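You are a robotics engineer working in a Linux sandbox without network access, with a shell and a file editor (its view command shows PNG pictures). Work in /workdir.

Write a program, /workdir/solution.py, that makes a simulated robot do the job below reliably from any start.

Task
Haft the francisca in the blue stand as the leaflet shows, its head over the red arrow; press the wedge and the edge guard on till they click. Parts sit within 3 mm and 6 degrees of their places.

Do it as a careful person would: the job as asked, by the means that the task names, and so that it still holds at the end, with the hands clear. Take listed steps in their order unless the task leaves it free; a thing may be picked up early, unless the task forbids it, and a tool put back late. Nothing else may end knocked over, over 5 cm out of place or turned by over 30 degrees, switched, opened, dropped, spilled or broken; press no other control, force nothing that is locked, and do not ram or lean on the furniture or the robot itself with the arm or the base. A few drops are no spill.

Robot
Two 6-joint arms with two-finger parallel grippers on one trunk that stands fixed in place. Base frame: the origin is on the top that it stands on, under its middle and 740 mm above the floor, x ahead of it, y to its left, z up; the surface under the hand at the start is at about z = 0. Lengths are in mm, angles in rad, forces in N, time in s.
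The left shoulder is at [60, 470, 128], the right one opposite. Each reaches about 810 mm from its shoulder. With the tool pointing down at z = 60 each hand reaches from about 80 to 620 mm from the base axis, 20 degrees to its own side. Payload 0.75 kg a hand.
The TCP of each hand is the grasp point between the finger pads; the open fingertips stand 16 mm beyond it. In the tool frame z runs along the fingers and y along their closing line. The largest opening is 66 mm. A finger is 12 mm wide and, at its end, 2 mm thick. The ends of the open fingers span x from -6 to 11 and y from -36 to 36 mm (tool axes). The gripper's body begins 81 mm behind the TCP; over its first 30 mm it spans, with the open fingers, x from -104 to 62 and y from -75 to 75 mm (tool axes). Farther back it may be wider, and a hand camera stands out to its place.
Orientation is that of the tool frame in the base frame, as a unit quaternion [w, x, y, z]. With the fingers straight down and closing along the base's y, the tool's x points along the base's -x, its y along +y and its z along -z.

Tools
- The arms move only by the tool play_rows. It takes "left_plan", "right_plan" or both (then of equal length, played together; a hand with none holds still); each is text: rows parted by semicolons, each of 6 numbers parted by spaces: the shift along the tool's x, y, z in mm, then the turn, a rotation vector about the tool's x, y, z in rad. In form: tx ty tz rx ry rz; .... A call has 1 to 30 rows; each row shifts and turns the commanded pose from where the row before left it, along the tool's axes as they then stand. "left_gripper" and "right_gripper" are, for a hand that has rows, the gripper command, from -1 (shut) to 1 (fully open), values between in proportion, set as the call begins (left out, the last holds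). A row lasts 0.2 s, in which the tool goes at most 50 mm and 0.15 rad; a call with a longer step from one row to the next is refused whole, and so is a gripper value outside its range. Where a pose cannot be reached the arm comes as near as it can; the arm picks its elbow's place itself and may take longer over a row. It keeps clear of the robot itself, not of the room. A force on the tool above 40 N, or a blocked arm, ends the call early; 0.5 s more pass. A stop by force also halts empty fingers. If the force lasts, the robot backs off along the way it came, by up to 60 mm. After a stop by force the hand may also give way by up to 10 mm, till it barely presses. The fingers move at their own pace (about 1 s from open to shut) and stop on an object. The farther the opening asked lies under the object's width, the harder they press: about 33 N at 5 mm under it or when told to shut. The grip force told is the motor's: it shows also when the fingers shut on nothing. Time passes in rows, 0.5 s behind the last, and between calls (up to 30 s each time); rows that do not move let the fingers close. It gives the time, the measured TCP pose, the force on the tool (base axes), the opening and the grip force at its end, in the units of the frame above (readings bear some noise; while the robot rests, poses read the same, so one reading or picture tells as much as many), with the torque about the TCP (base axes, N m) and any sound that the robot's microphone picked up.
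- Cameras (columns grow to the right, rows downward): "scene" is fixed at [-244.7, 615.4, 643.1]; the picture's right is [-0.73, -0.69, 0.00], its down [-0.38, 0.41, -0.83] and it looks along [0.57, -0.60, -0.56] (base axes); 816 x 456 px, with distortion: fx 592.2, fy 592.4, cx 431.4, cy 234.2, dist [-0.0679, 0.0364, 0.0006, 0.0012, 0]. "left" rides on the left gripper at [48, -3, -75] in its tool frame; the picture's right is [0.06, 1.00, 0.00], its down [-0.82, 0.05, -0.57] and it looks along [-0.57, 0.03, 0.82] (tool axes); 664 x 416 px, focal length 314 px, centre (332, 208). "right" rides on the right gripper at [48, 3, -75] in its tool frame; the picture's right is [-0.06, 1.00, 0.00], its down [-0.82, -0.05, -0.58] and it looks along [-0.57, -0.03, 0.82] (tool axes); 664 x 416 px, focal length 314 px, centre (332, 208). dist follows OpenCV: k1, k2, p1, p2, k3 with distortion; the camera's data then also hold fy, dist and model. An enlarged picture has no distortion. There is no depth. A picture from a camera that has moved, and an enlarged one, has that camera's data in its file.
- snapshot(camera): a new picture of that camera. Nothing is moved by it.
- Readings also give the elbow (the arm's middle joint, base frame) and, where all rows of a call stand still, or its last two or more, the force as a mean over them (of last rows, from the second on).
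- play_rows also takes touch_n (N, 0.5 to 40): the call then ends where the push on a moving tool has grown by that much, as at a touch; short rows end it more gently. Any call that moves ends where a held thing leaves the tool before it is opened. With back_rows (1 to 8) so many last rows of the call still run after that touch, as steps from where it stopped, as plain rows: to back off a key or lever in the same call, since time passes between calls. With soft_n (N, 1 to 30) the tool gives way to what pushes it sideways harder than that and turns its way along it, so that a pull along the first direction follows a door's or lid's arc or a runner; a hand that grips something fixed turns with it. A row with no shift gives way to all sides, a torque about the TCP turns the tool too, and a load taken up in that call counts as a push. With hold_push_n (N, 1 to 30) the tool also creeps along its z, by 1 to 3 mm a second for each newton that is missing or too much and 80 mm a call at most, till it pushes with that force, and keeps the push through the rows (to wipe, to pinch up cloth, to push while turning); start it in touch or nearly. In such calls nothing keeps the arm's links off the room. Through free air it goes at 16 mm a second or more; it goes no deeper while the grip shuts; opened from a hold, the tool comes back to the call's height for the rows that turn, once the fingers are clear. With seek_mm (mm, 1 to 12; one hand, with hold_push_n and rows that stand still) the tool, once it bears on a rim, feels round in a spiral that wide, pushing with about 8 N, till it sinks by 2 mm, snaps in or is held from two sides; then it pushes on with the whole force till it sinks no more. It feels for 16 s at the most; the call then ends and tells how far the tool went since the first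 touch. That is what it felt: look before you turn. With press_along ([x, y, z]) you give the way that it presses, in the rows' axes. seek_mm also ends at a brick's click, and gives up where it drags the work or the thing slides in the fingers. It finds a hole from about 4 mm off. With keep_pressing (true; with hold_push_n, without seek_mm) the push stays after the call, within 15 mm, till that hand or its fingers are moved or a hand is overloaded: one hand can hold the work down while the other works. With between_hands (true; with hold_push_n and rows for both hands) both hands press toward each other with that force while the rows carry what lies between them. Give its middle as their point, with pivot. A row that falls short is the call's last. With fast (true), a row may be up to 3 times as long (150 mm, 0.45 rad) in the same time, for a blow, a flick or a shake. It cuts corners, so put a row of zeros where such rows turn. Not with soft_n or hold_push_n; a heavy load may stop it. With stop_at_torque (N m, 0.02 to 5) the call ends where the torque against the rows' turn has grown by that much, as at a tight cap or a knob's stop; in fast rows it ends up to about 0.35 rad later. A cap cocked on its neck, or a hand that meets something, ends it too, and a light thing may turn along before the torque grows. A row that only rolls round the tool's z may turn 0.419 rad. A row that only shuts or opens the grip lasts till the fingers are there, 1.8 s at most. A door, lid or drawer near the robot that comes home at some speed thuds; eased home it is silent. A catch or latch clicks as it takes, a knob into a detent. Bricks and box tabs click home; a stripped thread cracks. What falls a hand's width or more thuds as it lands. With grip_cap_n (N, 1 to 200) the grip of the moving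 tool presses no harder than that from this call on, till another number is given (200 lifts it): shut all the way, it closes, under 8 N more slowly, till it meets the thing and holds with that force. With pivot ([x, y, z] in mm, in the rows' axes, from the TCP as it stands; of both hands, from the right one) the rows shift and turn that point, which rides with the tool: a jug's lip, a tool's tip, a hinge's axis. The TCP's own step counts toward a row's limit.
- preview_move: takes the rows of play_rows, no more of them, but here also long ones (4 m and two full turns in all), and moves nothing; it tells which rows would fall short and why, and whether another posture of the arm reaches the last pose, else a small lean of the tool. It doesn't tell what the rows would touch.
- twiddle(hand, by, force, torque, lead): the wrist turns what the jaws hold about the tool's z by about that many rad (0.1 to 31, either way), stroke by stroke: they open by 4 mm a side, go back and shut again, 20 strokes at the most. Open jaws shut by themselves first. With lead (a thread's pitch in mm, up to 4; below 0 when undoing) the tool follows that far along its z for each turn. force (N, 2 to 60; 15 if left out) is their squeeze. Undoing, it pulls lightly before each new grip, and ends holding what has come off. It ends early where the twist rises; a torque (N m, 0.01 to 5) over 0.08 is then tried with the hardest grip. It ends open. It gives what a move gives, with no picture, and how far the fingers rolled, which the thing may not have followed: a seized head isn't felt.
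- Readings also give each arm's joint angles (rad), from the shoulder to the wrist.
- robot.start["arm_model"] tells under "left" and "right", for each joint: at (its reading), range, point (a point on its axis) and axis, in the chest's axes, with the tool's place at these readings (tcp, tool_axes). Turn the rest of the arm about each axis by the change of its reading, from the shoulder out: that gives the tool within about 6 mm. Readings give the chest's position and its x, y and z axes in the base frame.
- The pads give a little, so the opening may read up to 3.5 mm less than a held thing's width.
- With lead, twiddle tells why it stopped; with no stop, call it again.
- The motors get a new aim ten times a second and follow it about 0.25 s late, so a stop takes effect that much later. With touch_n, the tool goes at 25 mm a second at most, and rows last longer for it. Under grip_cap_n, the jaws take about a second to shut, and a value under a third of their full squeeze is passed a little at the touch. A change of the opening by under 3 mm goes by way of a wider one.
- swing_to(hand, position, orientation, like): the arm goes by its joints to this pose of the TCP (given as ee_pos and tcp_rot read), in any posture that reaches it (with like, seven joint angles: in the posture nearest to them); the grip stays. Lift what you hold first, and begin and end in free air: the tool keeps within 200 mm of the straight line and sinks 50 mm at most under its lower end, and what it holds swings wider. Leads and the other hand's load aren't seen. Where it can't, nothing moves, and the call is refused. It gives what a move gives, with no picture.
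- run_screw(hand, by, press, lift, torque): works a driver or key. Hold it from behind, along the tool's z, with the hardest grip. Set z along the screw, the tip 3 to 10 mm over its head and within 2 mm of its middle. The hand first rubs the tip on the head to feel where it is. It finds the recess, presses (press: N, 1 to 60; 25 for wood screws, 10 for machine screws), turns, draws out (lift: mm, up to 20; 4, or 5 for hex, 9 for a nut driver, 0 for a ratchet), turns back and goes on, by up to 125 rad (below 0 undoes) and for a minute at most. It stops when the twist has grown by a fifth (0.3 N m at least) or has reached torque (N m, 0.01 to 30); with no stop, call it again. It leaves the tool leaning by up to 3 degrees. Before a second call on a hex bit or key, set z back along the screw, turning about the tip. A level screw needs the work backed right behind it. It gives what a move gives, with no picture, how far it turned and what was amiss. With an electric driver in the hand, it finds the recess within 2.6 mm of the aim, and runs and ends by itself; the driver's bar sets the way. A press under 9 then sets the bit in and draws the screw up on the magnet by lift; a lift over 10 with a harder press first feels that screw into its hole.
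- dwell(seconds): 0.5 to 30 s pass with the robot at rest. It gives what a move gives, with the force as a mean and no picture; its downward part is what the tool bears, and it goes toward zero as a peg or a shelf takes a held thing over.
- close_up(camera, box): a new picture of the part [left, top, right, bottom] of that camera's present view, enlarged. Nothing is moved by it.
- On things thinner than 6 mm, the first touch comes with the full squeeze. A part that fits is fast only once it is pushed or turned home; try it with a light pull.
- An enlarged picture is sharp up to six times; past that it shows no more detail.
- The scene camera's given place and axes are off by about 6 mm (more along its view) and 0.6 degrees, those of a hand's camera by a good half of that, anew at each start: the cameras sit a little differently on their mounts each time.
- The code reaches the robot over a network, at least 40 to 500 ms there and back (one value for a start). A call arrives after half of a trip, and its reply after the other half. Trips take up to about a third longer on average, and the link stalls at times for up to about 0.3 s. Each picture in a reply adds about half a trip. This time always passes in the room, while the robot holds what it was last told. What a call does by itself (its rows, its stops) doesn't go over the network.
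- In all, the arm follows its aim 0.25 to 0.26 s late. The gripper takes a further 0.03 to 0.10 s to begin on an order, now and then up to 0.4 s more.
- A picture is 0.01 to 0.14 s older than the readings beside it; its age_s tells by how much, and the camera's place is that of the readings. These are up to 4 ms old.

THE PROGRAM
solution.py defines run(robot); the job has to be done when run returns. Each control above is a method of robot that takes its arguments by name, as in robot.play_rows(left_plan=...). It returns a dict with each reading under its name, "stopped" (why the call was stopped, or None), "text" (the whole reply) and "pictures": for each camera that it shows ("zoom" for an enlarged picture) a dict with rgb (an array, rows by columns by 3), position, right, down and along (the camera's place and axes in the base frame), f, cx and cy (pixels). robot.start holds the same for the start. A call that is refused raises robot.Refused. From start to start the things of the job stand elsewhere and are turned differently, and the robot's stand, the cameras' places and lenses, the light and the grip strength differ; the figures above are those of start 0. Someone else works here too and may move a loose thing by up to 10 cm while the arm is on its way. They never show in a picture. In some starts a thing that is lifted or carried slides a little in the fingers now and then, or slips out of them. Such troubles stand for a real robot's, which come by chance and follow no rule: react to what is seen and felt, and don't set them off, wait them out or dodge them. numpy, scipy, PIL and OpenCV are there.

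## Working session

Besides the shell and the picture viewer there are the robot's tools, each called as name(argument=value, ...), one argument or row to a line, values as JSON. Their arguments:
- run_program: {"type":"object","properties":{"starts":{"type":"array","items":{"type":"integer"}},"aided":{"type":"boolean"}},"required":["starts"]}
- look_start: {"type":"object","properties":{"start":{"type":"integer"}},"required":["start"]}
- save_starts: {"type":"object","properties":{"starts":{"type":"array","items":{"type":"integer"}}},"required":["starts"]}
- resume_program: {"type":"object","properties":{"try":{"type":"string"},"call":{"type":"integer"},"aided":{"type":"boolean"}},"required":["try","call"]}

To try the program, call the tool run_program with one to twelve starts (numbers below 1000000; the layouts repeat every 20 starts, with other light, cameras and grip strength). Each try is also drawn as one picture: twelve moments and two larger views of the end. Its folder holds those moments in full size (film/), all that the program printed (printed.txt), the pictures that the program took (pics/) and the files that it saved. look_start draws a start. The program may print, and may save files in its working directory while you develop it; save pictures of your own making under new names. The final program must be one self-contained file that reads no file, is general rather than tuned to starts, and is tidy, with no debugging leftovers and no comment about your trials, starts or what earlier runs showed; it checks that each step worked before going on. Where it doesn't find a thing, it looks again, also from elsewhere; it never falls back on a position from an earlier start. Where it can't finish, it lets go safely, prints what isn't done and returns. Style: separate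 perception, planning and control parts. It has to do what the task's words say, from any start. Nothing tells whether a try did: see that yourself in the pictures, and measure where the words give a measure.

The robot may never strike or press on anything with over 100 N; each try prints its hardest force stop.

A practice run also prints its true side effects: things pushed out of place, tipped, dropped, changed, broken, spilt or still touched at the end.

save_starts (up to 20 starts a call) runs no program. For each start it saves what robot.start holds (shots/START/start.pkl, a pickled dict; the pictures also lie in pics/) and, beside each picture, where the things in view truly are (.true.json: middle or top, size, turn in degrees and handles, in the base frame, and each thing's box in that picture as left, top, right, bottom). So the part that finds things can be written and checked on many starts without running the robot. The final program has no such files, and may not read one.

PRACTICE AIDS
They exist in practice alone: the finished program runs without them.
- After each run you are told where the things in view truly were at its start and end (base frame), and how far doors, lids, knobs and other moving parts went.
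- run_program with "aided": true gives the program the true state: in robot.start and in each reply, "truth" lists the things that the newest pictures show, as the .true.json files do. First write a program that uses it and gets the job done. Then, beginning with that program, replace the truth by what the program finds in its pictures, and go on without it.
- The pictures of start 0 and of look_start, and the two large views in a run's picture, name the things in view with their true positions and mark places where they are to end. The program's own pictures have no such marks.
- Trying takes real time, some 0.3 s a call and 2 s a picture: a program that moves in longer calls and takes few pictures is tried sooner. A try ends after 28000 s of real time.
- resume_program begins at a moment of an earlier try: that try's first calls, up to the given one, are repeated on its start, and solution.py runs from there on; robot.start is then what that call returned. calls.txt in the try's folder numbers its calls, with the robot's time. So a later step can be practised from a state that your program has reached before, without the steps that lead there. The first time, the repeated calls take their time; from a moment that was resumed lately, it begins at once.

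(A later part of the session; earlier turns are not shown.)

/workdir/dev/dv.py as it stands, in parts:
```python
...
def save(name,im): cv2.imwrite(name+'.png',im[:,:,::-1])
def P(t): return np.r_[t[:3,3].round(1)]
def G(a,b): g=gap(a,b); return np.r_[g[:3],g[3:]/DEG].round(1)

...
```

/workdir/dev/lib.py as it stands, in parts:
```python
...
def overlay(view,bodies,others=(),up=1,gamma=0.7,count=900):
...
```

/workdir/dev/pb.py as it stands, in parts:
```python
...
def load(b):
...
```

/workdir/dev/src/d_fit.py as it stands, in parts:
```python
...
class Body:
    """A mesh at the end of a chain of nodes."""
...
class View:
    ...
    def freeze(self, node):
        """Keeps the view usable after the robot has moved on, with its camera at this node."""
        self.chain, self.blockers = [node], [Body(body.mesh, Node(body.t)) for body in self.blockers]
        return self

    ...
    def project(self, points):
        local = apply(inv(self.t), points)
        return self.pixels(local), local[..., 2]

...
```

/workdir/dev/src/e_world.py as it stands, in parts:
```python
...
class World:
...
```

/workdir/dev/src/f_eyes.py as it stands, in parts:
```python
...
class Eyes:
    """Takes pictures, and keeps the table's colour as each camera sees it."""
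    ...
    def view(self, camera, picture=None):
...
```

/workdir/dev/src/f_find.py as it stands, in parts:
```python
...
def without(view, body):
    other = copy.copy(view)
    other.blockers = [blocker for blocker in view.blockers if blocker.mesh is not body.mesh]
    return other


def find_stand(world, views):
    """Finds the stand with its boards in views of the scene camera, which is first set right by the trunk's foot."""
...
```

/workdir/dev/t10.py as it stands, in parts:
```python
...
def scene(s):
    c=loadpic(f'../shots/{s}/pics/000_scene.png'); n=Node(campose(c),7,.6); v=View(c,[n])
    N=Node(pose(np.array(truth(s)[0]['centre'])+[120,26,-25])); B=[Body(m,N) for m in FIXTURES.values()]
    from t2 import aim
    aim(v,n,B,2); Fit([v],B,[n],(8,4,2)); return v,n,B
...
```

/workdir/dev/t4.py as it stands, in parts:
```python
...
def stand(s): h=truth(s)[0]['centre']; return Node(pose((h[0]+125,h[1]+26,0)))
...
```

```bash
cd /workdir/dev; cat src/i_search.py src/k_control.py src/l_survey.py
```

```text
UNSEEN_THINGS, UNSEEN_LEAFLET = Solid(-100, 700, -600, 600, 0, 105), Solid(290, 700, -600, 600, 0, 275)


def watch_tools(arm, carry, solids, across=None):
    """Tool poses from which the idle hand sees a part go in: along the closing line unless across another one."""
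    sights = [carry.mouth(carry.goal(gate)).mean(0) for gate in carry.gates]
    ghosts = [solid for tool in [*line(carry.tool(carry.hover), carry.tool(0), 60), carry.place_corners()[-1]]
              for solid in arm_solids(carry.side, tool, OPEN / 2)]
    along = carry.tool(0)[:3, 1] if across is None else None
    return viewpoints(arm, sights, solids + ghosts, across, along, rise=0.45 * (carry.part.kind in TUBES))


def raised_tool(arm):
    """A pose above everything on the table, as straight above the tool as the joints allow."""
    home = unit((SHOULDER[arm.side] - arm.t[:3, 3]) * [1, 1, 0])
    tools = shifted(arm.t, np.outer(np.arange(0, 200, 10), home) + (335 - arm.t[2, 3]) * Z)
    return tools[np.argmax(joint_room(inverse(arm.side, tools)) > 0)]


def park_tool(side, swing=0.0):
    """A pose out of the way, high and beside the work, or swung from there about the shoulder."""
    t = pose((230, -SIDE[side] * 400, 330), tool_rot(SIDE[side] * 20 * DEG, 80 * DEG))
    return turned(t, SIDE[side] * swing * Z, SHOULDER[side])


def calibration_tools(arm, stand):
    """For each of some unlike postures, tool poses from which the stand is in view."""
    sign = SIDE[arm.side]
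    return [camera_tools(arm, stand[:3, 3] + [-20, -sign * aside, 0], (350, 300, 260), [pitch * DEG],
                         sign * np.array([heading, heading + 15, heading - 15]) * DEG)
            for heading, pitch, aside in ((60, 95, 0), (15, 75, 0), (100, 65, 0), (60, 105, 170))]


class Coverage:
    """How much each spot of the table still needs to be looked at."""

    def __init__(self, world, middle, radius):
        grid = np.array([(x, y, 20.0) for x in range(-60, 661, 30) for y in range(-570, 571, 30)])
        self.spots = grid[distances(grid, world.fixed_solids()) > 5]
        self.need = np.exp(-(np.linalg.norm(self.spots - middle, axis=1) / radius) ** 4)

    def worth(self, eyes):
        """How good a look at each spot a camera at each of these places can have."""
        rays = eyes[:, None] - self.spots
        ranges = np.linalg.norm(rays, axis=2)
        return np.clip((750 - ranges) / 300, 0, 1) * np.clip(rays[..., 2] / ranges * 2.5 - 0.8, 0, 1)

    def mark(self, view, bodies):
        self.need *= 1 - 0.85 * self.worth(view.t[None, :3, 3])[0] * view.shows(self.spots, bodies, 15)

    def tools(self, arm, solids):
        """The tool poses from which a hand's camera sees most of what is needed, and how much that is."""
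        places = np.array(list(itertools.product(range(40, 541, 70), range(-490, 491, 70), (220, 300))), float)
        out = places - SHOULDER[arm.side]
        tools = np.vstack([pose(places, tool_rot(np.arctan2(out[:, 1], out[:, 0]), pitch * DEG, roll * DEG))
                           for pitch in (70, 90, 110) for roll in (-60, 0, 60)])
        tools = tools[joint_room(inverse(arm.side, tools)) > 0.1]
        cameras = tools @ arm.mount.t
        local = apply(inv(cameras), self.spots)
        u, v = np.moveaxis(local[..., :2] / np.maximum(local[..., 2:], 1), -1, 0)
        free = (np.abs(v) < 0.58) & (np.abs(u) < np.where(v < -0.3, 0.95, 0.33 + 0.35 * v))
        gain = (free * self.worth(cameras[:, :3, 3])) @ self.need
        best = np.argsort(-gain)[:80]
        best = best[arm_clearance(arm.side, inverse(arm.side, tools[best]), OPEN, solids) > 25][:6]
        return list(tools[best]), gain[best].max(initial=0)


# ======================================================================================
# Control
# ======================================================================================

class Trouble(Exception):
    """A step did not work."""


class Joints:
    """How far each soft joint's aim has to lie from the angle that is wanted of it."""

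    SAG = np.array([0, 0.62, 0.6, 0.8, 0.36, 0]) * DEG / 300
    LOAD = np.array([0, 0.51, 0.5, 1.6, 1.3, 0]) * DEG / 300
    FRICTION = np.array([0.3, 0.12, 0.17, 0.12, 0.12, 0.31]) * DEG
    WEIGHT = {"head": 1.0, "haft": 0.25}

    def __init__(self, state):
        self.state, self.bias, self.drag, self.lead = state, np.zeros(6), np.zeros(6), np.zeros(6)

    def aim(self, q, lead):
        """The aim for angles q, with lead (-1 to 1) the way in which each joint is to overcome its friction."""
        side, held = self.state.side, self.state.held
        _, fore, tool = arm_frames(side, q)
        slopes = jacobian(side, q)
        elbow, wrist = (slopes[2] + cross(slopes[3:].T, point - tool[:3, 3])[:, 2]
                        for point in (fore[:3, 3], tool[:3, 3] - HAND_LENGTH * tool[:3, 2]))
        lever = np.r_[0, 0.6 * wrist[1:3] + 0.4 * slopes[2, 1:3] + [0.35 * elbow[1], 0], slopes[2, 3:]]
        sag = self.SAG * lever + self.LOAD * slopes[2] * (self.WEIGHT.get(held.kind, 0) if held else 0)
        return q + sag + self.bias + lead * np.maximum(self.FRICTION + 0.5 * np.abs(sag) + self.drag, 0)

    def aims(self, path):
        keep = np.exp(-np.abs(path[-1] - self.state.q).max() / 0.5)
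        self.bias, self.drag, at, aims = self.bias * keep, self.drag * keep, self.state.q, []
        for q in path:
            moves = (np.abs(q - at) > 0.08 * DEG) | ((q - at) * self.lead > 0)
            self.lead, at = np.where(moves, np.sign(q - at), 0), np.where(moves, q, at)
            aims.append(self.aim(at, self.lead))
        return aims

    def learn(self, wanted):
        short = np.abs(self.lead) * np.clip(wanted - self.state.q, -DEG, DEG)
        self.bias += 0.5 * short
        self.drag += 0.3 * short * self.lead


class Arm:
    """Drives one arm so that its tool truly gets where it is sent."""

    def __init__(self, robot, world, side):
        self.robot, self.world, self.side, self.state = robot, world, side, world.arms[side]
        self.joints = Joints(self.state)
        self.aim, self.aim_known = self.joints.aim(self.state.q, 0), False

    def note(self, reply):
        self.world.update(reply)
        self.world.sounds += re.findall(r"[a-z]+", str(reply.get("heard") or ""))
        return reply

    def anchor(self):
        """Tells the robot the commanded pose outright, which a stop leaves known only roughly."""
        if not self.aim_known:
            t, q = forward(self.side, self.aim), self.aim
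            x, y, z, w = Rotation.from_matrix(t[:3, :3]).as_quat()
            with contextlib.suppress(self.robot.Refused):
                self.note(self.robot.swing_to(hand=self.side, position=t[:3, 3].tolist(), orientation=[w, x, y, z],
                                              like=[*q[:2].tolist(), 0.0, *q[2:].tolist()]))
                self.aim_known = True

    def play(self, aims, speed):
        """Sends joint aims as rows of at most this length."""
        dense = np.vstack([joint_line(a, b, 0.01)[1:] for a, b in zip([self.aim, *aims], aims)])
        tools = forward(self.side, np.vstack([self.aim, dense]))
        shifts = np.linalg.norm(np.diff(tools[:, :3, 3], axis=0), axis=1)
        turns = Rotation.from_matrix(np.swapaxes(tools[:-1, :3, :3], 1, 2) @ tools[1:, :3, :3]).magnitude()
        way = np.cumsum(np.maximum(shifts / speed, turns / min(0.11, speed / 250)))
        marks = np.unique(np.r_[np.searchsorted(way, np.arange(1, way[-1])), len(way) - 1])
        marks = np.r_[marks, marks[-1], marks[-1]]
        for k in range(0, len(marks), 30):
            q = np.vstack([self.aim, dense[marks[k:k + 30]]])
            t = forward(self.side, q)
            rows = ";".join(" ".join("%.5f" % v for v in gap(a, b)) for a, b in zip(t, t[1:]))
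            reply = self.note(self.robot.play_rows(**{self.side + "_plan": rows}))
            self.aim = q[-1]
            if reply["stopped"] or "out of reach" in reply["text"]:
                self.aim, self.aim_known = self.joints.aim(self.state.q, 0), False
                raise Trouble("the %s arm was stopped: %s" % (self.side, reply["stopped"] or "out of reach"))
            if self.state.held and self.state.width < SHUT:
                raise Trouble("the %s has slipped out of the fingers" % self.state.held.kind)

    def follow(self, tools, speed, free=True):
        """Takes the tool through true poses. In free air the joints' ways are learnt from where it ends."""
        path = self.state.calibration.joints(np.asarray(tools))
        self.play(self.joints.aims(path), speed)
        if free:
            self.joints.learn(path[-1])

    def go(self, t, speed=15.0, free=True):
        """Moves the tool straight to t."""
        self.follow(line(self.state.t, t)[1:], speed, free)

    def settle(self, t, mm=1.0, tries=3):
        """Corrects the tool's pose till it is this near to t."""
        for _ in range(tries):
            shift, turn = distance(self.state.t, t)
            if shift > mm or turn > mm * DEG:
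                self.go(t, 8.0)

    def relax(self):
        """Leaves the arm where it is, pressing on nothing."""
        self.joints.lead = np.zeros(6)
        self.play([self.joints.aim(self.state.q, 0)], 8.0)

    def grip(self, opening):
        command = float(np.clip(2 * opening / OPEN - 1, -1, 1))
        self.note(self.robot.play_rows(**{self.side + "_plan": "0 0 0 0 0 0", self.side + "_gripper": command}))

    def obstacles(self):
        return self.world.solids(but=[self.state.held]) + self.world.arms[OTHER[self.side]].solids()

    def route(self, t):
        state, held = self.state, self.state.held
        load = apply(held.node.t, PART_POINTS[held.kind]) if held else None
        return Router(self.side, state.width, self.obstacles(), load).route(state.posture, inverse(self.side, t))

    def travel(self, *goals):
        """Takes the tool to the first of the goals to which there is a clear way."""
        q = next((q for q in map(self.route, goals) if q is not None), None)
        if q is None:
            raise Trouble("the %s arm finds no clear way" % self.side)
        self.anchor()
        self.follow(forward(self.side, q[1:]), 22.0 if self.state.held else 36.0)

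    def park(self, swing=0.0):
        if distance(self.state.t, park_tool(self.side, swing))[0] > 60:
            self.travel(park_tool(self.side, swing))
        if self.state.width < OPEN - 5 and not self.state.held:
            self.grip(OPEN)


def make_room(arms, side):
    """Gets the other arm out of this one's way, if need be by parking this one first."""
    try:
        arms[OTHER[side]].park()
    except Trouble:
        arms[side].park()
        arms[OTHER[side]].park()


class Survey:
    """Moves the cameras about till the fixtures and the missing parts are found."""

    def __init__(self, world, eyes, arms):
        self.world, self.eyes, self.arms = world, eyes, arms
        self.finder, self.coverage, self.calibrated = None, None, False

    def find_fixtures(self):
        """Finds the stand and the leaflet with the scene camera, moving the arms out of its sight."""
        world, views = self.world, [self.eyes.view("scene").freeze(self.world.scene)]
        world.unknown = [UNSEEN_THINGS, UNSEEN_LEAFLET]
        for arm in self.arms.values():
            arm.anchor()
            arm.go(raised_tool(arm.state), 30.0)
        for swing in (0, -60 * DEG, 60 * DEG):
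            for arm in self.arms.values():
                arm.park(swing)
            views.append(self.eyes.view("scene").freeze(world.scene))
            if find_stand(world, views) and find_leaflet(world, views):
                world.scene.expect(world.scene.t, 1.5, 0.2)
                return
        raise Trouble("the stand or the leaflet is not to be seen")

    def explore(self):
        """Finds the fixtures, calibrates the hands on them, and finds the loose parts."""
        world = self.world
        self.find_fixtures()
        for part in world.parts:
            part.put(world.stand.t @ PLACES.get(part.kind, pose()), mm=[2, 2, 1], deg=4)
            part.known = part.kind in PLACES
        self.begin(world.stand.t[:3, 3] - 30 * X, 600)
        for side, arm in self.arms.items():
            located = 0
            for tools in calibration_tools(arm.state, world.stand.t):
                with contextlib.suppress(Trouble):
                    located += self.look(side, tools[arm_clearance(side, inverse(side, tools), OPEN, arm.obstacles()) > 25])
            if not located:
                raise Trouble("the %s hand's camera does not find the stand" % side)
        self.calibrated = True
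        self.search()

    def find_again(self, part):
        """Looks for a part that is not where it was thought to be, at first near there."""
        self.world.unknown = [UNSEEN_THINGS]
        for arm in self.arms.values():
            arm.park()
        self.begin(part.t[:3, 3] * [1, 1, 0], 220)
        self.search()

    def begin(self, middle, radius):
        self.world.unknown = [UNSEEN_THINGS]
        self.finder, self.coverage = Finder(self.world), Coverage(self.world, middle, radius)
        self.finder.wide.append(self.eyes.view("scene").freeze(self.world.scene))

    def look(self, side, tools):
        """Takes a view from the first of the tool poses that can be reached, and enlarges what it brings up."""
        make_room(self.arms, side)
        self.arms[side].travel(*tools[:4])
        view, finder = self.eyes.view(side), self.finder
        located = self.eyes.locate_hand(side, view)
        if located or self.arms[side].state.doubt < 0.8 * DEG:
            node = Node(view.t, 1.5, 0.4)
            finder.wide.append(view.freeze(node))
            self.coverage.mark(view, self.world.fixtures)
            for _, point, views in [sighting for sighting in finder.sightings() if view in sighting[2]][:6]:
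                close = [other for other in finder.close if other.inside(other.project(point)[0], 90)]
                if len(close) < 3 and all(other.chain != view.chain for other in close) and view.project(point)[1] < 520:
                    finder.close.append(self.eyes.zoom(side, point[None], 60).freeze(node))
        return located

    def next_look(self, sighting):
        """A hand and its tool poses for a new view of a sighting, or else of the table where least is known."""
        found = []
        for side, arm in self.arms.items():
            solids = self.world.solids()
            if sighting:
                _, point, views = sighting
                tools = viewpoints(arm.state, [point], solids, point - views[-1].t[:3, 3], rise=0.45, ranges=(240, 300))
                found.append((len(tools), side, tools))
            else:
                tools, gain = self.coverage.tools(arm.state, solids)
                found.append((gain, side, tools))
        return max(found, key=first)[1:]

    def search(self):
        world, missing, visited = self.world, self.finder.missing(), []
        for count in range(24):
            left = self.finder.solve()
            if not self.finder.missing():
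                break
            if count in (6, 15):
                self.coverage = Coverage(world, world.stand.t[:3, 3], 900)
            left = [s for s in left if sum(np.linalg.norm(s[1] - point) < 30 for point in visited) < 2 and count % 3 < 2]
            visited += [point for _, point, _ in left[:1]]
            with contextlib.suppress(Trouble):
                self.look(*self.next_look(left[0] if left else None))
        else:
            raise Trouble("cannot find the " + " and the ".join(part.kind for part in self.finder.missing()))
        for part in missing:
            lay_flat(world, part)
        world.unknown, self.finder = [], None
```

```bash
cd /workdir/dev; cat src/m_handle.py src/n_job.py
```

```text
class Handler:
    """Does one carry: picks the part up, takes it to its goal, lets go and checks the outcome."""

    LAG = 7.0

    def __init__(self, world, eyes, arms, planner, carry):
        self.world, self.eyes, self.arms, self.planner, self.carry = world, eyes, arms, planner, carry
        self.part, self.side, self.arm = carry.part, carry.side, arms[carry.side]
        self.pinch, self.watched, self.likeness, self.heard = carry.grasp, False, np.inf, len(world.sounds)
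        self.picks, self.first_width = [(carry.side, carry.part.t @ carry.symmetry @ carry.grasp)], carry.width

    def run(self):
        make_room(self.arms, self.side)
        if self.pick():
            if self.carry.spot is None:
                self.fit()
            else:
                self.set_down()

    def solids(self):
        return self.world.solids([self.part])

    def lose(self, why):
        self.part.put(self.part.t)
        self.part.known = self.part.examined = False
        raise Trouble("the %s %s" % (self.part.kind, why))

    # Picking up

    def sight(self, view):
        """Measures the part where it lies in a view of the hand's own camera."""
        part, before = self.part, self.arm.state.t
        fit = self.eyes.measure([view], [part], [part.node])
        if likeness(fit, part, self.world.bodies()) < 0.55 or fit.support(part) < 0.35:
            self.arm.state.node.t = before
            self.lose("is not where it was thought to be")
        self.eyes.learn(fit)

    def examine(self):
        """Looks at a tube end on, since from the side it can hardly be told how its oval is turned."""
        part = self.part
        end = max(apply(part.t, np.outer((1, -1), Z) * part.mesh.high), key=lambda point: point[2])
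        tools = viewpoints(self.arm.state, [end], self.world.solids(), along=part.t[:3, 2], ranges=(150, 190, 240))
        self.arm.travel(*tools[:6])
        view = self.eyes.zoom(self.side, apply(part.t, part.mesh.v), 25)
        upright = abs(part.t[2, 2]) > np.cos(DEG)
        part.put(part.t, mm=[3, 3, 0.5 if upright else 2], deg=[0.5, 0.5, 12] if upright else 8)
        best_guess([view], part, rolls(part), self.world.bodies())
        self.sight(view)
        part.put(part.t, mm=[2, 2, 0.5 if upright else 2], deg=[0.5, 0.5, 0.8] if upright else 1.5)
        part.examined = True

    def pick(self):
        """Takes the part and lifts it. Returns False where a close look calls for another plan."""
        part, arm, carry = self.part, self.arm, self.carry
        part.relabel(carry.symmetry)
        start, solids = part.t, self.planner.solids_at_turn(part) if carry.spot is None else self.solids()

        def as_planned():
            return (distance(start, part.t)[1] < 20 * DEG
                    and carry.pick_room(part.t, solids)[1] < carry.pick_room(start, solids)[1] + 4)

        arm.grip(carry.opening)
        if part.kind in TUBES and not part.examined:
            self.examine()
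            if not as_planned():
                return False
        arm.travel(carry.pick_corners(part.t)[0])
        self.sight(self.eyes.view(self.side))
        if not as_planned():
            return False
        if distance(arm.state.t, carry.pick_corners(part.t)[0])[0] > 6:
            arm.go(carry.pick_corners(part.t)[0])
        arm.go(part.t @ carry.grasp @ pose(-22 * Z))
        self.sight(self.eyes.view(self.side))
        self.take()
        arm.go(shifted(arm.state.t, (carry.back + 20) * Z), 5.0 if part.kind in PLACES else 10.0, free=False)
        self.check_hold([self.eyes.view(self.side)])
        return True

    def take(self):
        part, arm, carry = self.part, self.arm, self.carry
        tool, part.examined = part.t @ self.pinch, False
        arm.go(tool @ pose(-8 * Z), 10.0)
        arm.go(tool, 6.0)
        arm.settle(tool, 1.2, 2)
        arm.grip(0)
        if not max(carry.width - 5, SHUT) < arm.state.width < carry.width + (2 if part.kind in TUBES else 5):
            self.lose("is not between the fingers as it should be")
        arm.state.hold(part)
        carry.grasp, self.first_width = inv(part.node.t), arm.state.width

    def check_hold(self, views):
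        """Finds how the part lies in the fingers, looking farther afield unless it shows as well as before."""
        part, others, single = self.part, self.world.bodies(), len(views) == 1
        score = likeness(Fit(views, [part], [part.node], (5, 2.5, 1.2), others), part, others)
        if score < (0.7 if single else self.likeness - 0.06):
            score = best_guess(views, part, slips(part, self.arm.state.t), others, favour=0.15 if single else 0.03)
        self.likeness, self.carry.grasp = np.inf if single else score, inv(part.node.t)
        if score < 0.35:
            raise Trouble("the %s cannot be made out in the fingers" % part.kind)

    # Setting down

    def set_down(self):
        """Puts the part on the carry's spot, or on another one if the grasp does not suit that."""
        part, arm, carry = self.part, self.arm, self.carry
        for _ in range(3):
            suits = carry.spot is not None and carry.place_room(self.solids())[0] > LEAST_ROOM
            if not suits and not self.planner.find_spot(carry):
                raise Trouble("there is no spot for the " + part.kind)
            if distance(arm.state.t, carry.tool(carry.hover))[0] < 12:
                break
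            arm.travel(carry.tool(carry.hover))
            self.check_hold([self.eyes.view(self.side)])
        arm.go(carry.tool(8), 10.0)
        self.press(4.0, -1, -15)
        self.release()
        part.put(carry.spot, mm=[3, 3, 1], deg=[0.5, 0.5, 3])
        part.moves += 1
        self.sight(self.eyes.view(self.side))

    def press(self, lag, start, end):
        """Goes on in short steps, toward the goal and past it, till the part lags this far behind, strays or clicks."""
        for short in np.arange(start, end, -4.0):
            self.arm.follow([self.carry.tool(short)], 3.0, free=False)
            reached, off, _ = self.carry.miss()
            if reached - short > lag or off > 8 or self.clicked():
                return

    def clicked(self):
        sounds = [sound for sound in self.world.sounds[self.heard:] if sound in ("snap", "pop")]
        return self.part.kind in CLICKING and sounds[-1:] == ["snap"]

    def release(self):
        with contextlib.suppress(Trouble):
            self.arm.relax()
        self.arm.state.let_go()
        self.back_off(max(self.arm.state.width, self.carry.width - 1) + 11)

    def back_off(self, opening):
        self.arm.grip(opening)
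        self.arm.go(self.arm.state.t @ pose(-self.carry.back * Z), 12.0)

    # Fitting

    def watch(self, across=None):
        """Brings the other hand's camera to where it sees the part's way in from another side."""
        other = self.arms[OTHER[self.side]]
        with contextlib.suppress(Trouble):
            other.travel(*watch_tools(other.state, self.carry, self.solids(), across)[:6])
            self.watched = True
            self.eyes.locate_hand(other.side, self.eyes.view(other.side))

    def views(self, points):
        """The hand's own view, and enlarged ones of these points from the watching hand and the scene camera."""
        cameras = [OTHER[self.side]] * self.watched + ["scene"]
        return [self.eyes.view(self.side)] + [self.eyes.zoom(camera, points, 30) for camera in cameras]

    def measure(self, gate):
        """Measures the part in the fingers against the things that it goes on."""
        part, carry, bases = self.part, self.carry, self.world.fitted_parts()
        points = np.vstack([carry.mouth(carry.goal(gate + d)) for d in (-20, 30)])
        views, nodes = self.views(points), [body.node for body in [part] + bases]
        if part.kind in OVALS and self.first_width - self.arm.state.width > 1.2:
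            part.doubt_twist(15)
        elif part.kind in TUBES:
            part.doubt_twist(3.5)
        self.eyes.measure(views, bases, [])
        self.check_hold(views[:2])
        fit = self.eyes.measure(views, [part] + bases, nodes)
        blind = blind_line(fit, views, part, bases + self.world.fixtures, points.mean(0), carry.out)
        if blind is not None and self.watched:
            views[1:] = [view.freeze(Node(view.t, 1.5, 0.3)) for view in views[1:]]
            self.watch(blind)
            views.append(self.eyes.zoom(OTHER[self.side], points, 30))
            self.eyes.measure(views, bases, [])
            fit = self.eyes.measure(views, [part] + bases, nodes)
        self.eyes.learn(fit)
        if part.kind == "guard" and spine_evidence(part, views[1:2]) < -0.5:
            part.relabel(HALF_TURNS[2])
        carry.grasp = inv(part.node.t)
        self.check_room()

    def check_room(self):
        if self.carry.choose_lean(self.solids()) < 1:
            raise Trouble("the %s does not lie in the fingers as it should" % self.part.kind)

    def align(self, gate):
        """Holds the part just before an opening, and corrects it till it is seen to be in line."""
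        carry = self.carry
        for _ in range(4):
            tool = carry.tool(gate + 14)
            self.arm.go(tool, 8.0)
            self.measure(gate)
            shift, turn = distance(tool, carry.tool(gate + 14))
            if shift < 3 and turn < 3 * DEG:
                break
        for count, short in enumerate((9, 5, 12, 8, 4, 10, 6, 3)):
            _, off, turn = carry.miss()
            if off < 1.0 + 0.2 * count and turn < (2 + 0.3 * count) * DEG:
                return
            self.arm.go(carry.tool(gate + short), 5.0)
        raise Trouble("the %s cannot be brought in line" % self.part.kind)

    def advance(self, end, speed):
        """Moves the part along its way in, and tells whether it got to the end."""
        carry = self.carry
        for _ in range(10):
            short = max(carry.miss()[0] - 40, end)
            self.arm.go(carry.tool(short), speed, free=False)
            if carry.miss()[0] - short > self.LAG and not self.work_loose(max(carry.miss()[0] - self.LAG - 4, end)):
                return False
            if short == end and carry.miss()[0] - end <= self.LAG:
                return True
        return False

    def work_loose(self, short):
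        """Circles a part that has caught under a light push, an oval also twisted either way, till it gets there."""
        part, carry = self.part, self.carry
        circle = turn_onto(Z, carry.out) @ rot_z(np.arange(17) * np.pi / 4) @ X * np.r_[np.linspace(1.5, 4, 16), 0][:, None]
        for twist in (0, 6, -12, 6) if part.kind in OVALS else (0,):
            part.node.t = part.node.prior = part.node.t @ pose(rot=rot_z(twist * DEG))
            carry.grasp = inv(part.node.t)
            self.arm.follow(shifted(carry.tool(short), circle), 1.5, free=False)
            if carry.miss()[0] - short <= self.LAG:
                return True
        return False

    def enter(self):
        """Threads the part through its openings, and tells whether it got to just short of its seat."""
        for gate in self.carry.gates:
            if gate != self.carry.gates[0] and not self.advance(gate + 22, 12.0):
                return False
            for _ in range(3):
                self.align(gate)
                if self.advance(max(gate - 12, 10), 4.0):
                    break
            else:
                return False
        return self.part.kind in CLICKING or self.advance(7, 12.0)

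    def withdraw(self):
        short, off, _ = self.carry.miss()
        if short < self.carry.hover - 10 and off < 15:
            self.arm.go(shifted(self.arm.state.t, (self.carry.hover - short) * self.carry.out), 8.0, free=False)

    def press_home(self, effort):
        """Presses the part onto its seat, and tells whether it got there."""
        if self.part.kind in CLICKING:
            self.press(16 + 8 * effort, -1, -45)
            return self.clicked()
        self.press(4 + 4 * effort, -1, -25)
        return True

    def straighten(self):
        """Swings the head to where it belongs, by the guard that is fast on it."""
        head = self.part.base
        if self.part.kind == "guard" and abs(head.twist()) > 1.5 * DEG:
            head.node.t = head.node.prior = head.node.t @ pose(rot=rot_z(-head.twist()))
            self.arm.go(self.carry.tool(0), 4.0, free=False)

    def inspect(self):
        """Measures the part on its base, and tells whether it is there at all."""
        part, bodies = self.part, [self.part] + self.world.fitted_parts()
        views = self.views(apply(part.seat(), part.mesh.v[part.mesh.v[:, 2] < 100]))
        part.mount()
        self.eyes.measure(views, bodies[1:], [])
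        best_guess(views, part, misfits(part), bodies, favour=0.12 if part.kind == "haft" else 0.05)
        if part.kind == "guard":
            part.base.node.t = part.base.node.t @ part.node.prior @ inv(part.home)
            part.mount()
        fit = self.eyes.measure(views, bodies, [body.node for body in bodies])
        if likeness(fit, part, bodies) > 0.55:
            self.eyes.learn(fit)
            return True
        part.mount()
        return self.clicked()

    def sits(self, leeway):
        part, short = self.part, self.carry.miss()[0]
        if part.kind in CLICKING:
            return self.clicked() and (part.kind == "wedge" or abs(part.base.twist()) < (2.5 + leeway) * DEG)
        return abs(short) < 2 + leeway / 2 and abs(part.twist()) < ((4 if part.kind in TUBES else 2.5) + leeway) * DEG

    def verify(self):
        """Checks that the part sits as it should, and takes it again to set it right if it does not."""
        part, carry = self.part, self.carry
        for count in range(4):
            if not self.inspect():
                self.lose("is not to be seen in its place")
            if self.sits(count):
                return part.accept()
            if count < 3:
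                self.arm.travel(part.t @ self.pinch @ pose(-carry.back * Z))
                self.take()
                if not self.clicked():
                    self.arm.go(carry.tool(max(carry.miss()[0], 0) + 4), 4.0, free=False)
                    self.advance(5, 6.0)
                    self.press_home(count + 1)
                self.straighten()
                self.release()
        part.fitted = self.clicked()
        raise Trouble("the %s does not go home" % part.kind)

    def fit(self):
        self.check_room()
        self.withdraw()
        self.arm.travel(self.carry.tool(self.carry.hover))
        self.watch()
        for effort in range(3):
            if self.enter() and self.press_home(effort) or self.carry.threaded():
                self.straighten()
                self.release()
                return self.verify()
        raise Trouble("the %s catches on its way in" % self.part.kind)

    # After trouble

    def recover(self):
        """Leaves the hand empty and clear, with the part put down, fitted after all, or noted as missing."""
        part, arm, carry = self.part, self.arm, self.carry
        part.failed_picks += self.picks
        self.picks = []
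        if arm.state.held:
            arm.grip(0)
        if arm.state.held and arm.state.width >= SHUT and not self.clicked() and not carry.threaded():
            if carry.spot is None:
                self.withdraw()
            make_room(self.arms, self.side)
            self.set_down()
        elif arm.state.held:
            in_line = carry.spot is None and carry.miss()[1] < 15
            self.release()
            part.known = False
            if in_line:
                self.verify()
        elif distance(arm.state.t, part.t @ self.pinch)[0] < carry.back - 10:
            self.back_off(carry.opening)

    def abandon(self):
        """As a last resort, lowers the part straight down till it rests on something and lets go."""
        part, height = self.part, apply(self.part.t, self.part.mesh.v)[:, 2].min()
        if self.arm.state.held:
            self.carry.spot = shifted(part.t, -height * Z)
            with contextlib.suppress(Trouble):
                self.press(4.0, height, -15)
            self.release()
            part.known = False


# ======================================================================================
# The job
# ======================================================================================

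class Job:
    """Takes the parts in the leaflet's order, till all are fitted or the troubles are too many."""

    MOST_CARRIES, MOST_TROUBLES, MOST_REPEATS = 40, 16, 4

    def __init__(self, robot):
        reading = robot.dwell(seconds=1.0)
        pictures = {side: robot.snapshot(camera=side)["pictures"][side] for side in HANDS}
        self.world = world = World(reading, {**pictures, "scene": robot.start["pictures"]["scene"]})
        self.eyes, self.arms = Eyes(robot, world), {side: Arm(robot, world, side) for side in HANDS}
        self.survey, self.planner = Survey(world, self.eyes, self.arms), Planner(world)
        self.prepared, self.troubles = False, collections.Counter()
        for side in HANDS:
            self.eyes.find_mount(side, self.eyes.view(side, pictures[side]))

    def pending(self):
        return [part for part in self.world.parts if not part.fitted]

    def attempt(self, action):
        """Does a step, and tells whether it worked. Whatever goes wrong, the robot must still be made safe."""
        try:
            action()
        except Exception as trouble:
            print("Trouble:", trouble)
            self.troubles[str(trouble)] += 1
            return False
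        return True

    def next_carry(self):
        """At first the moves that clear the way for any part, then those for the part whose turn it is."""
        for part in [] if self.prepared else self.pending():
            self.planner.choose_ring(part)
            carry = self.planner.next_carry(part)
            if carry and carry.spot is not None:
                return carry
        self.prepared, part = True, self.pending()[0]
        self.planner.choose_ring(part)
        for self.world.keep_outs in (WIDE_KEEP_OUTS, TIGHT_KEEP_OUTS):
            carry = self.planner.next_carry(part)
            if carry:
                return carry
        part.known = False
        raise Trouble("no hand can take the %s from where it lies" % part.kind)

    def advance(self):
        """Finds what is missing and does one carry, which ends with empty hands."""
        if not self.survey.calibrated:
            self.survey.explore()
        for part in self.pending():
            if not part.known:
                self.survey.find_again(part)
        handler = Handler(self.world, self.eyes, self.arms, self.planner, self.next_carry())
        for action in (handler.run, handler.recover, handler.recover, handler.abandon):
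            if self.attempt(action):
                break

    def assemble(self):
        for _ in range(self.MOST_CARRIES):
            counts = self.troubles.values()
            if not self.pending() or sum(counts) >= self.MOST_TROUBLES or max(counts, default=0) >= self.MOST_REPEATS:
                break
            self.attempt(self.advance)

    def finish(self):
        """Takes the hands away and tells what is left to do."""
        for side in HANDS:
            self.attempt(functools.partial(make_room, self.arms, side))
        left = [part.kind for part in self.world.parts
                if not part.fitted or part.kind in ("haft", "head") and abs(part.twist()) > 6 * DEG]
        print("Not done: " + ", ".join(left) if left else "The francisca is hafted.")


def run(robot):
    job = Job(robot)
    job.assemble()
    job.finish()
```

```bash
cd /workdir/dev; cat full.py dv.py sub.py
```

```text
"""dev runner: the real job with logging"""
from dv import *
import lib,traceback
LOG=None; N=[0]; T0=time.time(); LIMIT=2700
def log(*a): print(*a,file=LOG,flush=True)
def wrap(cls,name,before=None,after=None):
    f=getattr(cls,name)
    def g(self,*a,**k):
        ctx=before(self,*a,**k) if before else None
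        r=f(self,*a,**k)
        if after: after(self,r,ctx,*a,**k)
        return r
    setattr(cls,name,g)
def pic(name,views,bodies,w):
    ims=[overlay(v,bodies,w.known_parts()+w.fixtures,count=200) for v in views]; N[0]+=1
    ims=[cv2.resize(i,(664,416),interpolation=cv2.INTER_AREA) for i in ims]
    if len(ims)>2: ims=[np.vstack([a,b]) for a,b in zip(ims[:2],ims[2:]+[0*ims[0]])]
    cv2.imwrite('o%03d_%s.jpg'%(N[0],name),np.hstack(ims)[:,:,::-1]); return N[0]
def ms(c): a,b,t=c.miss(); return 'short %.1f off %.1f turn %.1f'%(a,b,t/DEG)
TR={}
def tr(r,p):
    """estimate less truth"""
    c=apply(p.t,p.mesh.middle); T=[t for t in r.last.get('truth',[]) if p.kind==t['name'].split()[-1]]
    if not T: return ''
    t=min(T,key=lambda t:np.linalg.norm(c-t['centre'])); y=np.arctan2(p.t[1,0],p.t[0,0])/DEG; tilt=angle_between(p.t[:3,2],Z*np.sign(p.t[2,2]))/DEG
    return 'E%s y%.0f t%.0f/%s'%((c-t['centre']).round(1),(y-t['yaw']+90)%180-90,tilt,t['tilt'])
def instrument(r):
    def m_after(e,f,ctx,views,bodies,nodes):
        if not nodes: return
        k=pic(bodies[0].kind,views,bodies+e.world.fixtures,e.world)
        log('   fit',k,*['%s %s %s'%(b.kind,np.array([f.support(b,v) for v in views]),tr(r,b)) for b,t in zip(bodies,ctx[0]) if not b.fitted or b is bodies[0].base],'L %.2f'%likeness(f,bodies[0],e.world.bodies()),'arm',*['%.1f/%.1f'%(distance(t,a.t)[0],distance(t,a.t)[1]/DEG) for a,t in zip(e.world.arms.values(),ctx[1]) if a.node in f.free])
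    wrap(Eyes,'measure',lambda e,v,b,n:([x.t for x in b],[a.t for a in e.world.arms.values()]),m_after)
    bl0=lib.blind_line
    def bl(fit,views,part,bases,point,way):
        x=bl0(fit,views,part,bases,point,way); log('   blind',x,[(round(fit.found(v,[part],point,120)),round(fit.found(v,bases,point,70))) for v in views]); return x
    lib.blind_line=bl
    wrap(Eyes,'locate_hand',lambda e,s,v:e.world.arms[s].t,lambda e,x,c,s,v:log('  locate',s,x,G(c,e.world.arms[s].t)))
    wrap(Finder,'identify',None,lambda f,x,c,paint,pt,v:log('  identify',paint,pt.round(),len(v),x))
    wrap(Survey,'search',None,lambda s,x,c:log(' found',*['\n    %s %s %s'%(p.kind,P(p.t),tr(r,p)) for p in s.world.parts if not p.fitted and p.kind not in PLACES],'stand',P(s.world.stand.t),'call',r.n))
    wrap(Arm,'travel',lambda a,*g:r.n,lambda a,x,c,*g:log('  travel',a.side,P(a.state.t).round(),'err %.1f'%min(distance(t,a.state.t)[0] for t in g),'call',r.n))
    def h_before(h):
        c=h.carry; log('CARRY',h.part.kind,h.side,'cost %.1f'%c.cost,'spot',None if c.spot is None else P(c.spot),'w %.0f open %.0f back %.0f'%(c.width,c.opening,c.back),'grasp',P(c.grasp),'call',r.n,'t',r.last.get('clock'))
    wrap(Handler,'run',h_before)
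    wrap(Handler,'take',lambda h:h.part.t@h.carry.grasp,lambda h,x,c:log('  take',G(c,h.arm.state.t),'width',h.arm.state.width))
    def ch(h,x,c,v): log('   hold',pic('hold',v,[h.part],h.world) if len(v)==1 else '',round(likeness(Fit(v,[h.part],[],(1.2,),h.world.bodies()),h.part,h.world.bodies()),2),G(c,h.part.t),h.arm.state.width,tr(r,h.part))
    wrap(Handler,'check_hold',lambda h,v:h.part.t,ch)
    wrap(Handler,'measure',None,lambda h,x,c,g:log('  measure gate',g,ms(h.carry),'lean %.0f'%(distance(pose(),h.carry.lean)[1]/DEG)))
    wrap(Handler,'advance',None,lambda h,x,c,e,s:log('  advance',e,x,ms(h.carry),h.arm.state.force))
    wrap(Handler,'work_loose',lambda h,s:ms(h.carry),lambda h,x,c,s:log('  LOOSE',c,'->',x,ms(h.carry)))
    wrap(Handler,'press',lambda h,*a:r.n,lambda h,x,c,*a:log('  press',r.n-c,ms(h.carry),h.arm.state.force,h.world.sounds))
    wrap(Handler,'inspect',None,lambda h,x,c:log('  inspect',x,ms(h.carry),'twists',np.array([p.twist()/DEG for p in h.world.fitted_parts()+[h.part]]).round(1)))
    wrap(Handler,'align',lambda h,g:r.n,lambda h,x,c,g:log('  aligned',r.n-c,ms(h.carry)))
    def adv(j):
        j.k=getattr(j,'k',0)+1
        if time.time()-T0>LIMIT: raise KeyboardInterrupt
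        pickle.dump((j.k,r.n,j.world,j.eyes.samples,j.prepared,{h:(a.joints,a.aim,a.aim_known) for h,a in j.arms.items()},r.start['pictures'] if 0 else {c:{**p,'rgb':np.zeros_like(p['rgb'])} for c,p in r.start['pictures'].items()}),open('state%02d.pkl'%j.k,'wb')); log('STATE',j.k,'call',r.n)
    wrap(Job,'advance',adv)
    def att(j,action):
        def f():
            try: action()
            except Trouble: raise
            except Exception: log(traceback.format_exc()); print('EXC'); raise
        return att0(j,f)
    att0=Job.attempt; Job.attempt=att
    tinit=Trouble.__init__
    def ti(self,*a): log('  !! TROUBLE',*a,'call',r.n); Exception.__init__(self,*a)
    Trouble.__init__=ti
def main(robot):
    global LOG,T0
    T0=time.time()
    os.system('cp -r /workdir/dev/src src'); LOG=open('dev.txt','w'); r=Rec(robot); instrument(r); t0=time.time(); c0=time.process_time()
    resume=open('/workdir/dev/resume.txt').read().strip() if os.path.exists('/workdir/dev/resume.txt') else ''
    try:
        if resume:
            k,n,w,samples,prep,arms,lens=pickle.load(open(resume,'rb')); r.n=n; r.start=dict(r.start,pictures=lens)
            w.keep_outs=WIDE_KEEP_OUTS; j=Job.__new__(Job); j.k=k-1; j.world=w; j.eyes=Eyes(r,w); j.eyes.samples=samples; j.arms={h:Arm(r,w,h) for h in HANDS}; j.prepared=prep
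            for h,a in j.arms.items(): a.joints,a.aim,a.aim_known=arms[h]
            j.survey=Survey(w,j.eyes,j.arms); j.survey.calibrated=True; j.troubles=collections.Counter(); j.planner=Planner(w)
            lib.Job=lambda robot:j
        lib.run(r)
    except BaseException: traceback.print_exc(file=sys.stdout)
    print('calls',r.n,'real',round(time.time()-t0),'cpu',round(time.process_time()-c0))
"""dev helpers"""
from lib import *
import lib,time
KIND={'haft':'haft','ring':'ring','grip':'grip','collar':'collar','head':'head','wedge':'wedge','guard':'guard'}
def part(w,k): return [p for p in w.parts if p.kind==k][0]
def from_truth(w,T):
    h=[t for t in T if 'haft' in t['name']][0]['centre']; w.stand.t=pose(np.array(h)+[120,26,-25])
    for k in PLACES: part(w,k).put(w.stand.t@PLACES[k],mm=2,deg=4)
    rings=[w.parts[1],w.parts[3]]
    for t in T:
        k=t['name'].split()[-1]
        if k=='leaflet': w.leaflet=Body(LEAFLET,Node(pose(t['centre'][:2]+[0],rot_z(t['yaw']*DEG))))
        elif k not in PLACES:
            p=rings.pop(0) if k=='ring' else part(w,k); p.put(pose(t['centre'],rot_z(t['yaw']*DEG)@rot_x(t['tilt']*DEG)),mm=2,deg=4)
class Rec:
    """records calls for replay"""
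    def __init__(s,robot):
        s.r=robot; s.start=robot.start; s.Refused=robot.Refused; s.f=open('log.pkl','wb'); s.n=0; s.put('start',{},robot.start)
    def put(s,n,k,r):
        d=dict(r); d['pictures']={c:{**{a:b for a,b in p.items() if a!='rgb'},'png':cv2.imencode('.png',p['rgb'])[1]} for c,p in d.get('pictures',{}).items()}
        pickle.dump((n,k,d),s.f); s.f.flush(); s.last=r
    def __getattr__(s,n):
        def f(**k):
            r=getattr(s.r,n)(**k); s.n+=1; s.put(n,k,r); return r
        return f
def readlog(path):
    f=open(path,'rb'); L=[]
    while True:
        try: n,k,d=pickle.load(f)
        except EOFError: return L
        L.append((n,k,d))
def withrgb(d):
    d=dict(d); d['pictures']={c:{**p,'rgb':cv2.imdecode(p['png'],1)} for c,p in d['pictures'].items()}; return d
def save(name,im): cv2.imwrite(name+'.png',im[:,:,::-1])
def P(t): return np.r_[t[:3,3].round(1)]
def G(a,b): g=gap(a,b); return np.r_[g[:3],g[3:]/DEG].round(1)

def full(s):
    """union of the things listed beside the three start pictures"""
    T=[]
    for c in ('scene','left','right'):
        for t in json.load(open(f'/workdir/shots/{s%20}/pics/000_{c}.true.json'))['things']:
            if not any(t['name']==u['name'] and t['centre']==u['centre'] for u in T): T.append(t)
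    return T
def layout_of(T):
    key=lambda T:{t['name']:t['centre'] for t in T if 'ring' not in t['name']}
    a=key(T); return min(range(20),key=lambda s: np.mean([np.abs(np.array(a[k])-v).sum() for k,v in key(full(s)).items() if k in a]))
def alltruth(T): return full(layout_of(T))
def loadviews(run):
    w,out,T=pickle.load(open(f'/workdir/runs/{run}/views.pkl','rb'))
    for t,v in out: v.smooth=cv2.GaussianBlur(v.rgb.astype(np.float32),(0,0),0.8)
    for p in w.parts: p.mesh=MESHES[p.kind]; p.paint=p.mesh.paint[0]
    return w,out,T
def sub(f,*pairs):
    f=f if '/' in f else '/workdir/dev/src/'+f
    s=open(f).read()
    for a,b in pairs:
        assert s.count(a)==1,(f,a,s.count(a))
        s=s.replace(a,b)
    open(f,'w').write(s)
```

```bash
cd /workdir/dev; cat lib.py | head -60; cat t66.py; cat > t67.py <<'EOF'
from dv import *
ims=[]
for s in map(int,sys.argv[1:]):
    st=pickle.load(open(f'../shots/{s}/start.pkl','rb')); w=World(st,st['pictures']); e=Eyes(None,w)
    v=e.view('scene',st['pictures']['scene']).freeze(w.scene); b=without(v,w.trunk); a=overlay(b,[Body(TRUNK_FOOT)],up=3); u,vv=(v.project(np.array([0,0,20.]))[0]*3).astype(int); ok=find_stand(w,[v]); print(G(w.scene.prior,w.scene.t),P(w.stand.t),P(w.scene.prior),u//3,vv//3)
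    c=lambda im:np.pad(im,((250,250),(300,300),(0,0)))[vv:vv+500,u:u+600]
    ims.append(np.hstack([c(a),c(overlay(b,[Body(TRUNK_FOOT)]+w.fixtures,up=3))]))
save('/workdir/pics/a',np.vstack(ims))
EOF
python3 t67.py 1011
```

```text
"""dev loader: executes the source parts in one namespace"""
import glob,os,json,pickle,sys
_d=os.path.dirname(os.path.abspath(__file__))
for _f in sorted(glob.glob(os.environ.get('SRC',_d+'/src')+'/*.py')):
    exec(compile(open(_f).read(),_f,'exec'),globals())
np.set_printoptions(suppress=True,precision=2,linewidth=200)
def loadpic(f):
    c=json.load(open(f.replace('.png','.json'))); c={k:np.array(v) if isinstance(v,list) else v for k,v in c.items()}
    c['rgb']=cv2.imread(f)[:,:,::-1].copy(); return c
def campose(c):
    u,_,vt=np.linalg.svd(np.c_[c['right'],c['down'],c['along']]); return pose(c['position'],u@vt)
def overlay(view,bodies,others=(),up=1,gamma=0.7,count=900):
    im=(255*(view.rgb/255.)**gamma).astype(np.uint8)
    im=cv2.resize(im,None,fx=up,fy=up,interpolation=cv2.INTER_CUBIC)
    tri=view.triangles(dict.fromkeys([*bodies,*others,*view.blockers]))
    for b in bodies:
        if not view.may_show(b): continue
        p=edge_points(view,b,tri,count)[0]
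        for u,v in (view.pixels(p)+.5)*up-.5: im[int(round(v)),int(round(u))]=(0,255,0) 
    return im
def sheet(ims,cols=2,name='a',scale=1):
    if scale!=1: ims=[cv2.resize(i,None,fx=scale,fy=scale,interpolation=cv2.INTER_AREA) for i in ims]
    h=max(i.shape[0] for i in ims); w=max(i.shape[1] for i in ims)
    W=np.zeros((h*((len(ims)+cols-1)//cols),w*cols,3),np.uint8)
    for k,i in enumerate(ims): W[h*(k//cols):h*(k//cols)+i.shape[0],w*(k%cols):w*(k%cols)+i.shape[1]]=i
    cv2.imwrite(f'/workdir/pics/{name}.png',W[:,:,::-1])
def truth(s):
    return json.load(open(f'/workdir/shots/{s%20}/pics/000_scene.true.json'))['things']
from dv import *
bp0=lib.best_place; S=[]
def bp(*a): x=bp0(*a); S.append(x[0]); return x
lib.best_place=bp
for s in map(int,sys.argv[1:]):
    st=pickle.load(open(f'../shots/{s}/start.pkl','rb')); w=World(st,st['pictures']); e=Eyes(None,w); S.clear()
    v=e.view('scene',st['pictures']['scene']).freeze(w.scene); ok=find_stand(w,[v]); ok2=find_leaflet(w,[v])
    T=full(s); true=np.array([t for t in T if 'haft' in t['name']][0]['centre'])+[120,26,-25]; lf=[t for t in T if 'leaflet' in t['name']][0]['centre']
    clear=~covered(v,v.blockers,6); ms=[]
    for paint,wt,pts in STAND_MARKS:
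        p=apply(w.stand.t,pts); c=v.sample(clear,p); ms.append((v.sample(np.float32(v.paints[paint]),p)*c).sum()/max(c.sum(),1))
    pb=apply(w.stand.t,STAND_MARKS[0][2]); pw=apply(w.stand.t,STAND_MARKS[5][2]); col=lambda p:np.median(v.sample(np.moveaxis(colours(v.smooth)-v.table,-1,0),p),1)
    print(s,int(ok),int(ok2),np.round(S,2),'sup %.2f'%Fit([v],w.fixtures,[],(3,)).support(),'err %.0f %.0f'%(np.linalg.norm(w.stand.t[:3,3]-true),np.linalg.norm(w.leaflet.t[:2,3]-lf[:2]) if w.leaflet else -1),np.round(ms,1),col(pb),col(pw),flush=True)
[ -6.6  10.6 -12.4  -0.1  -0.   -0.9] [306.6  61.4   0. ] [-270.2 -376.2  778.1] 316 426
```

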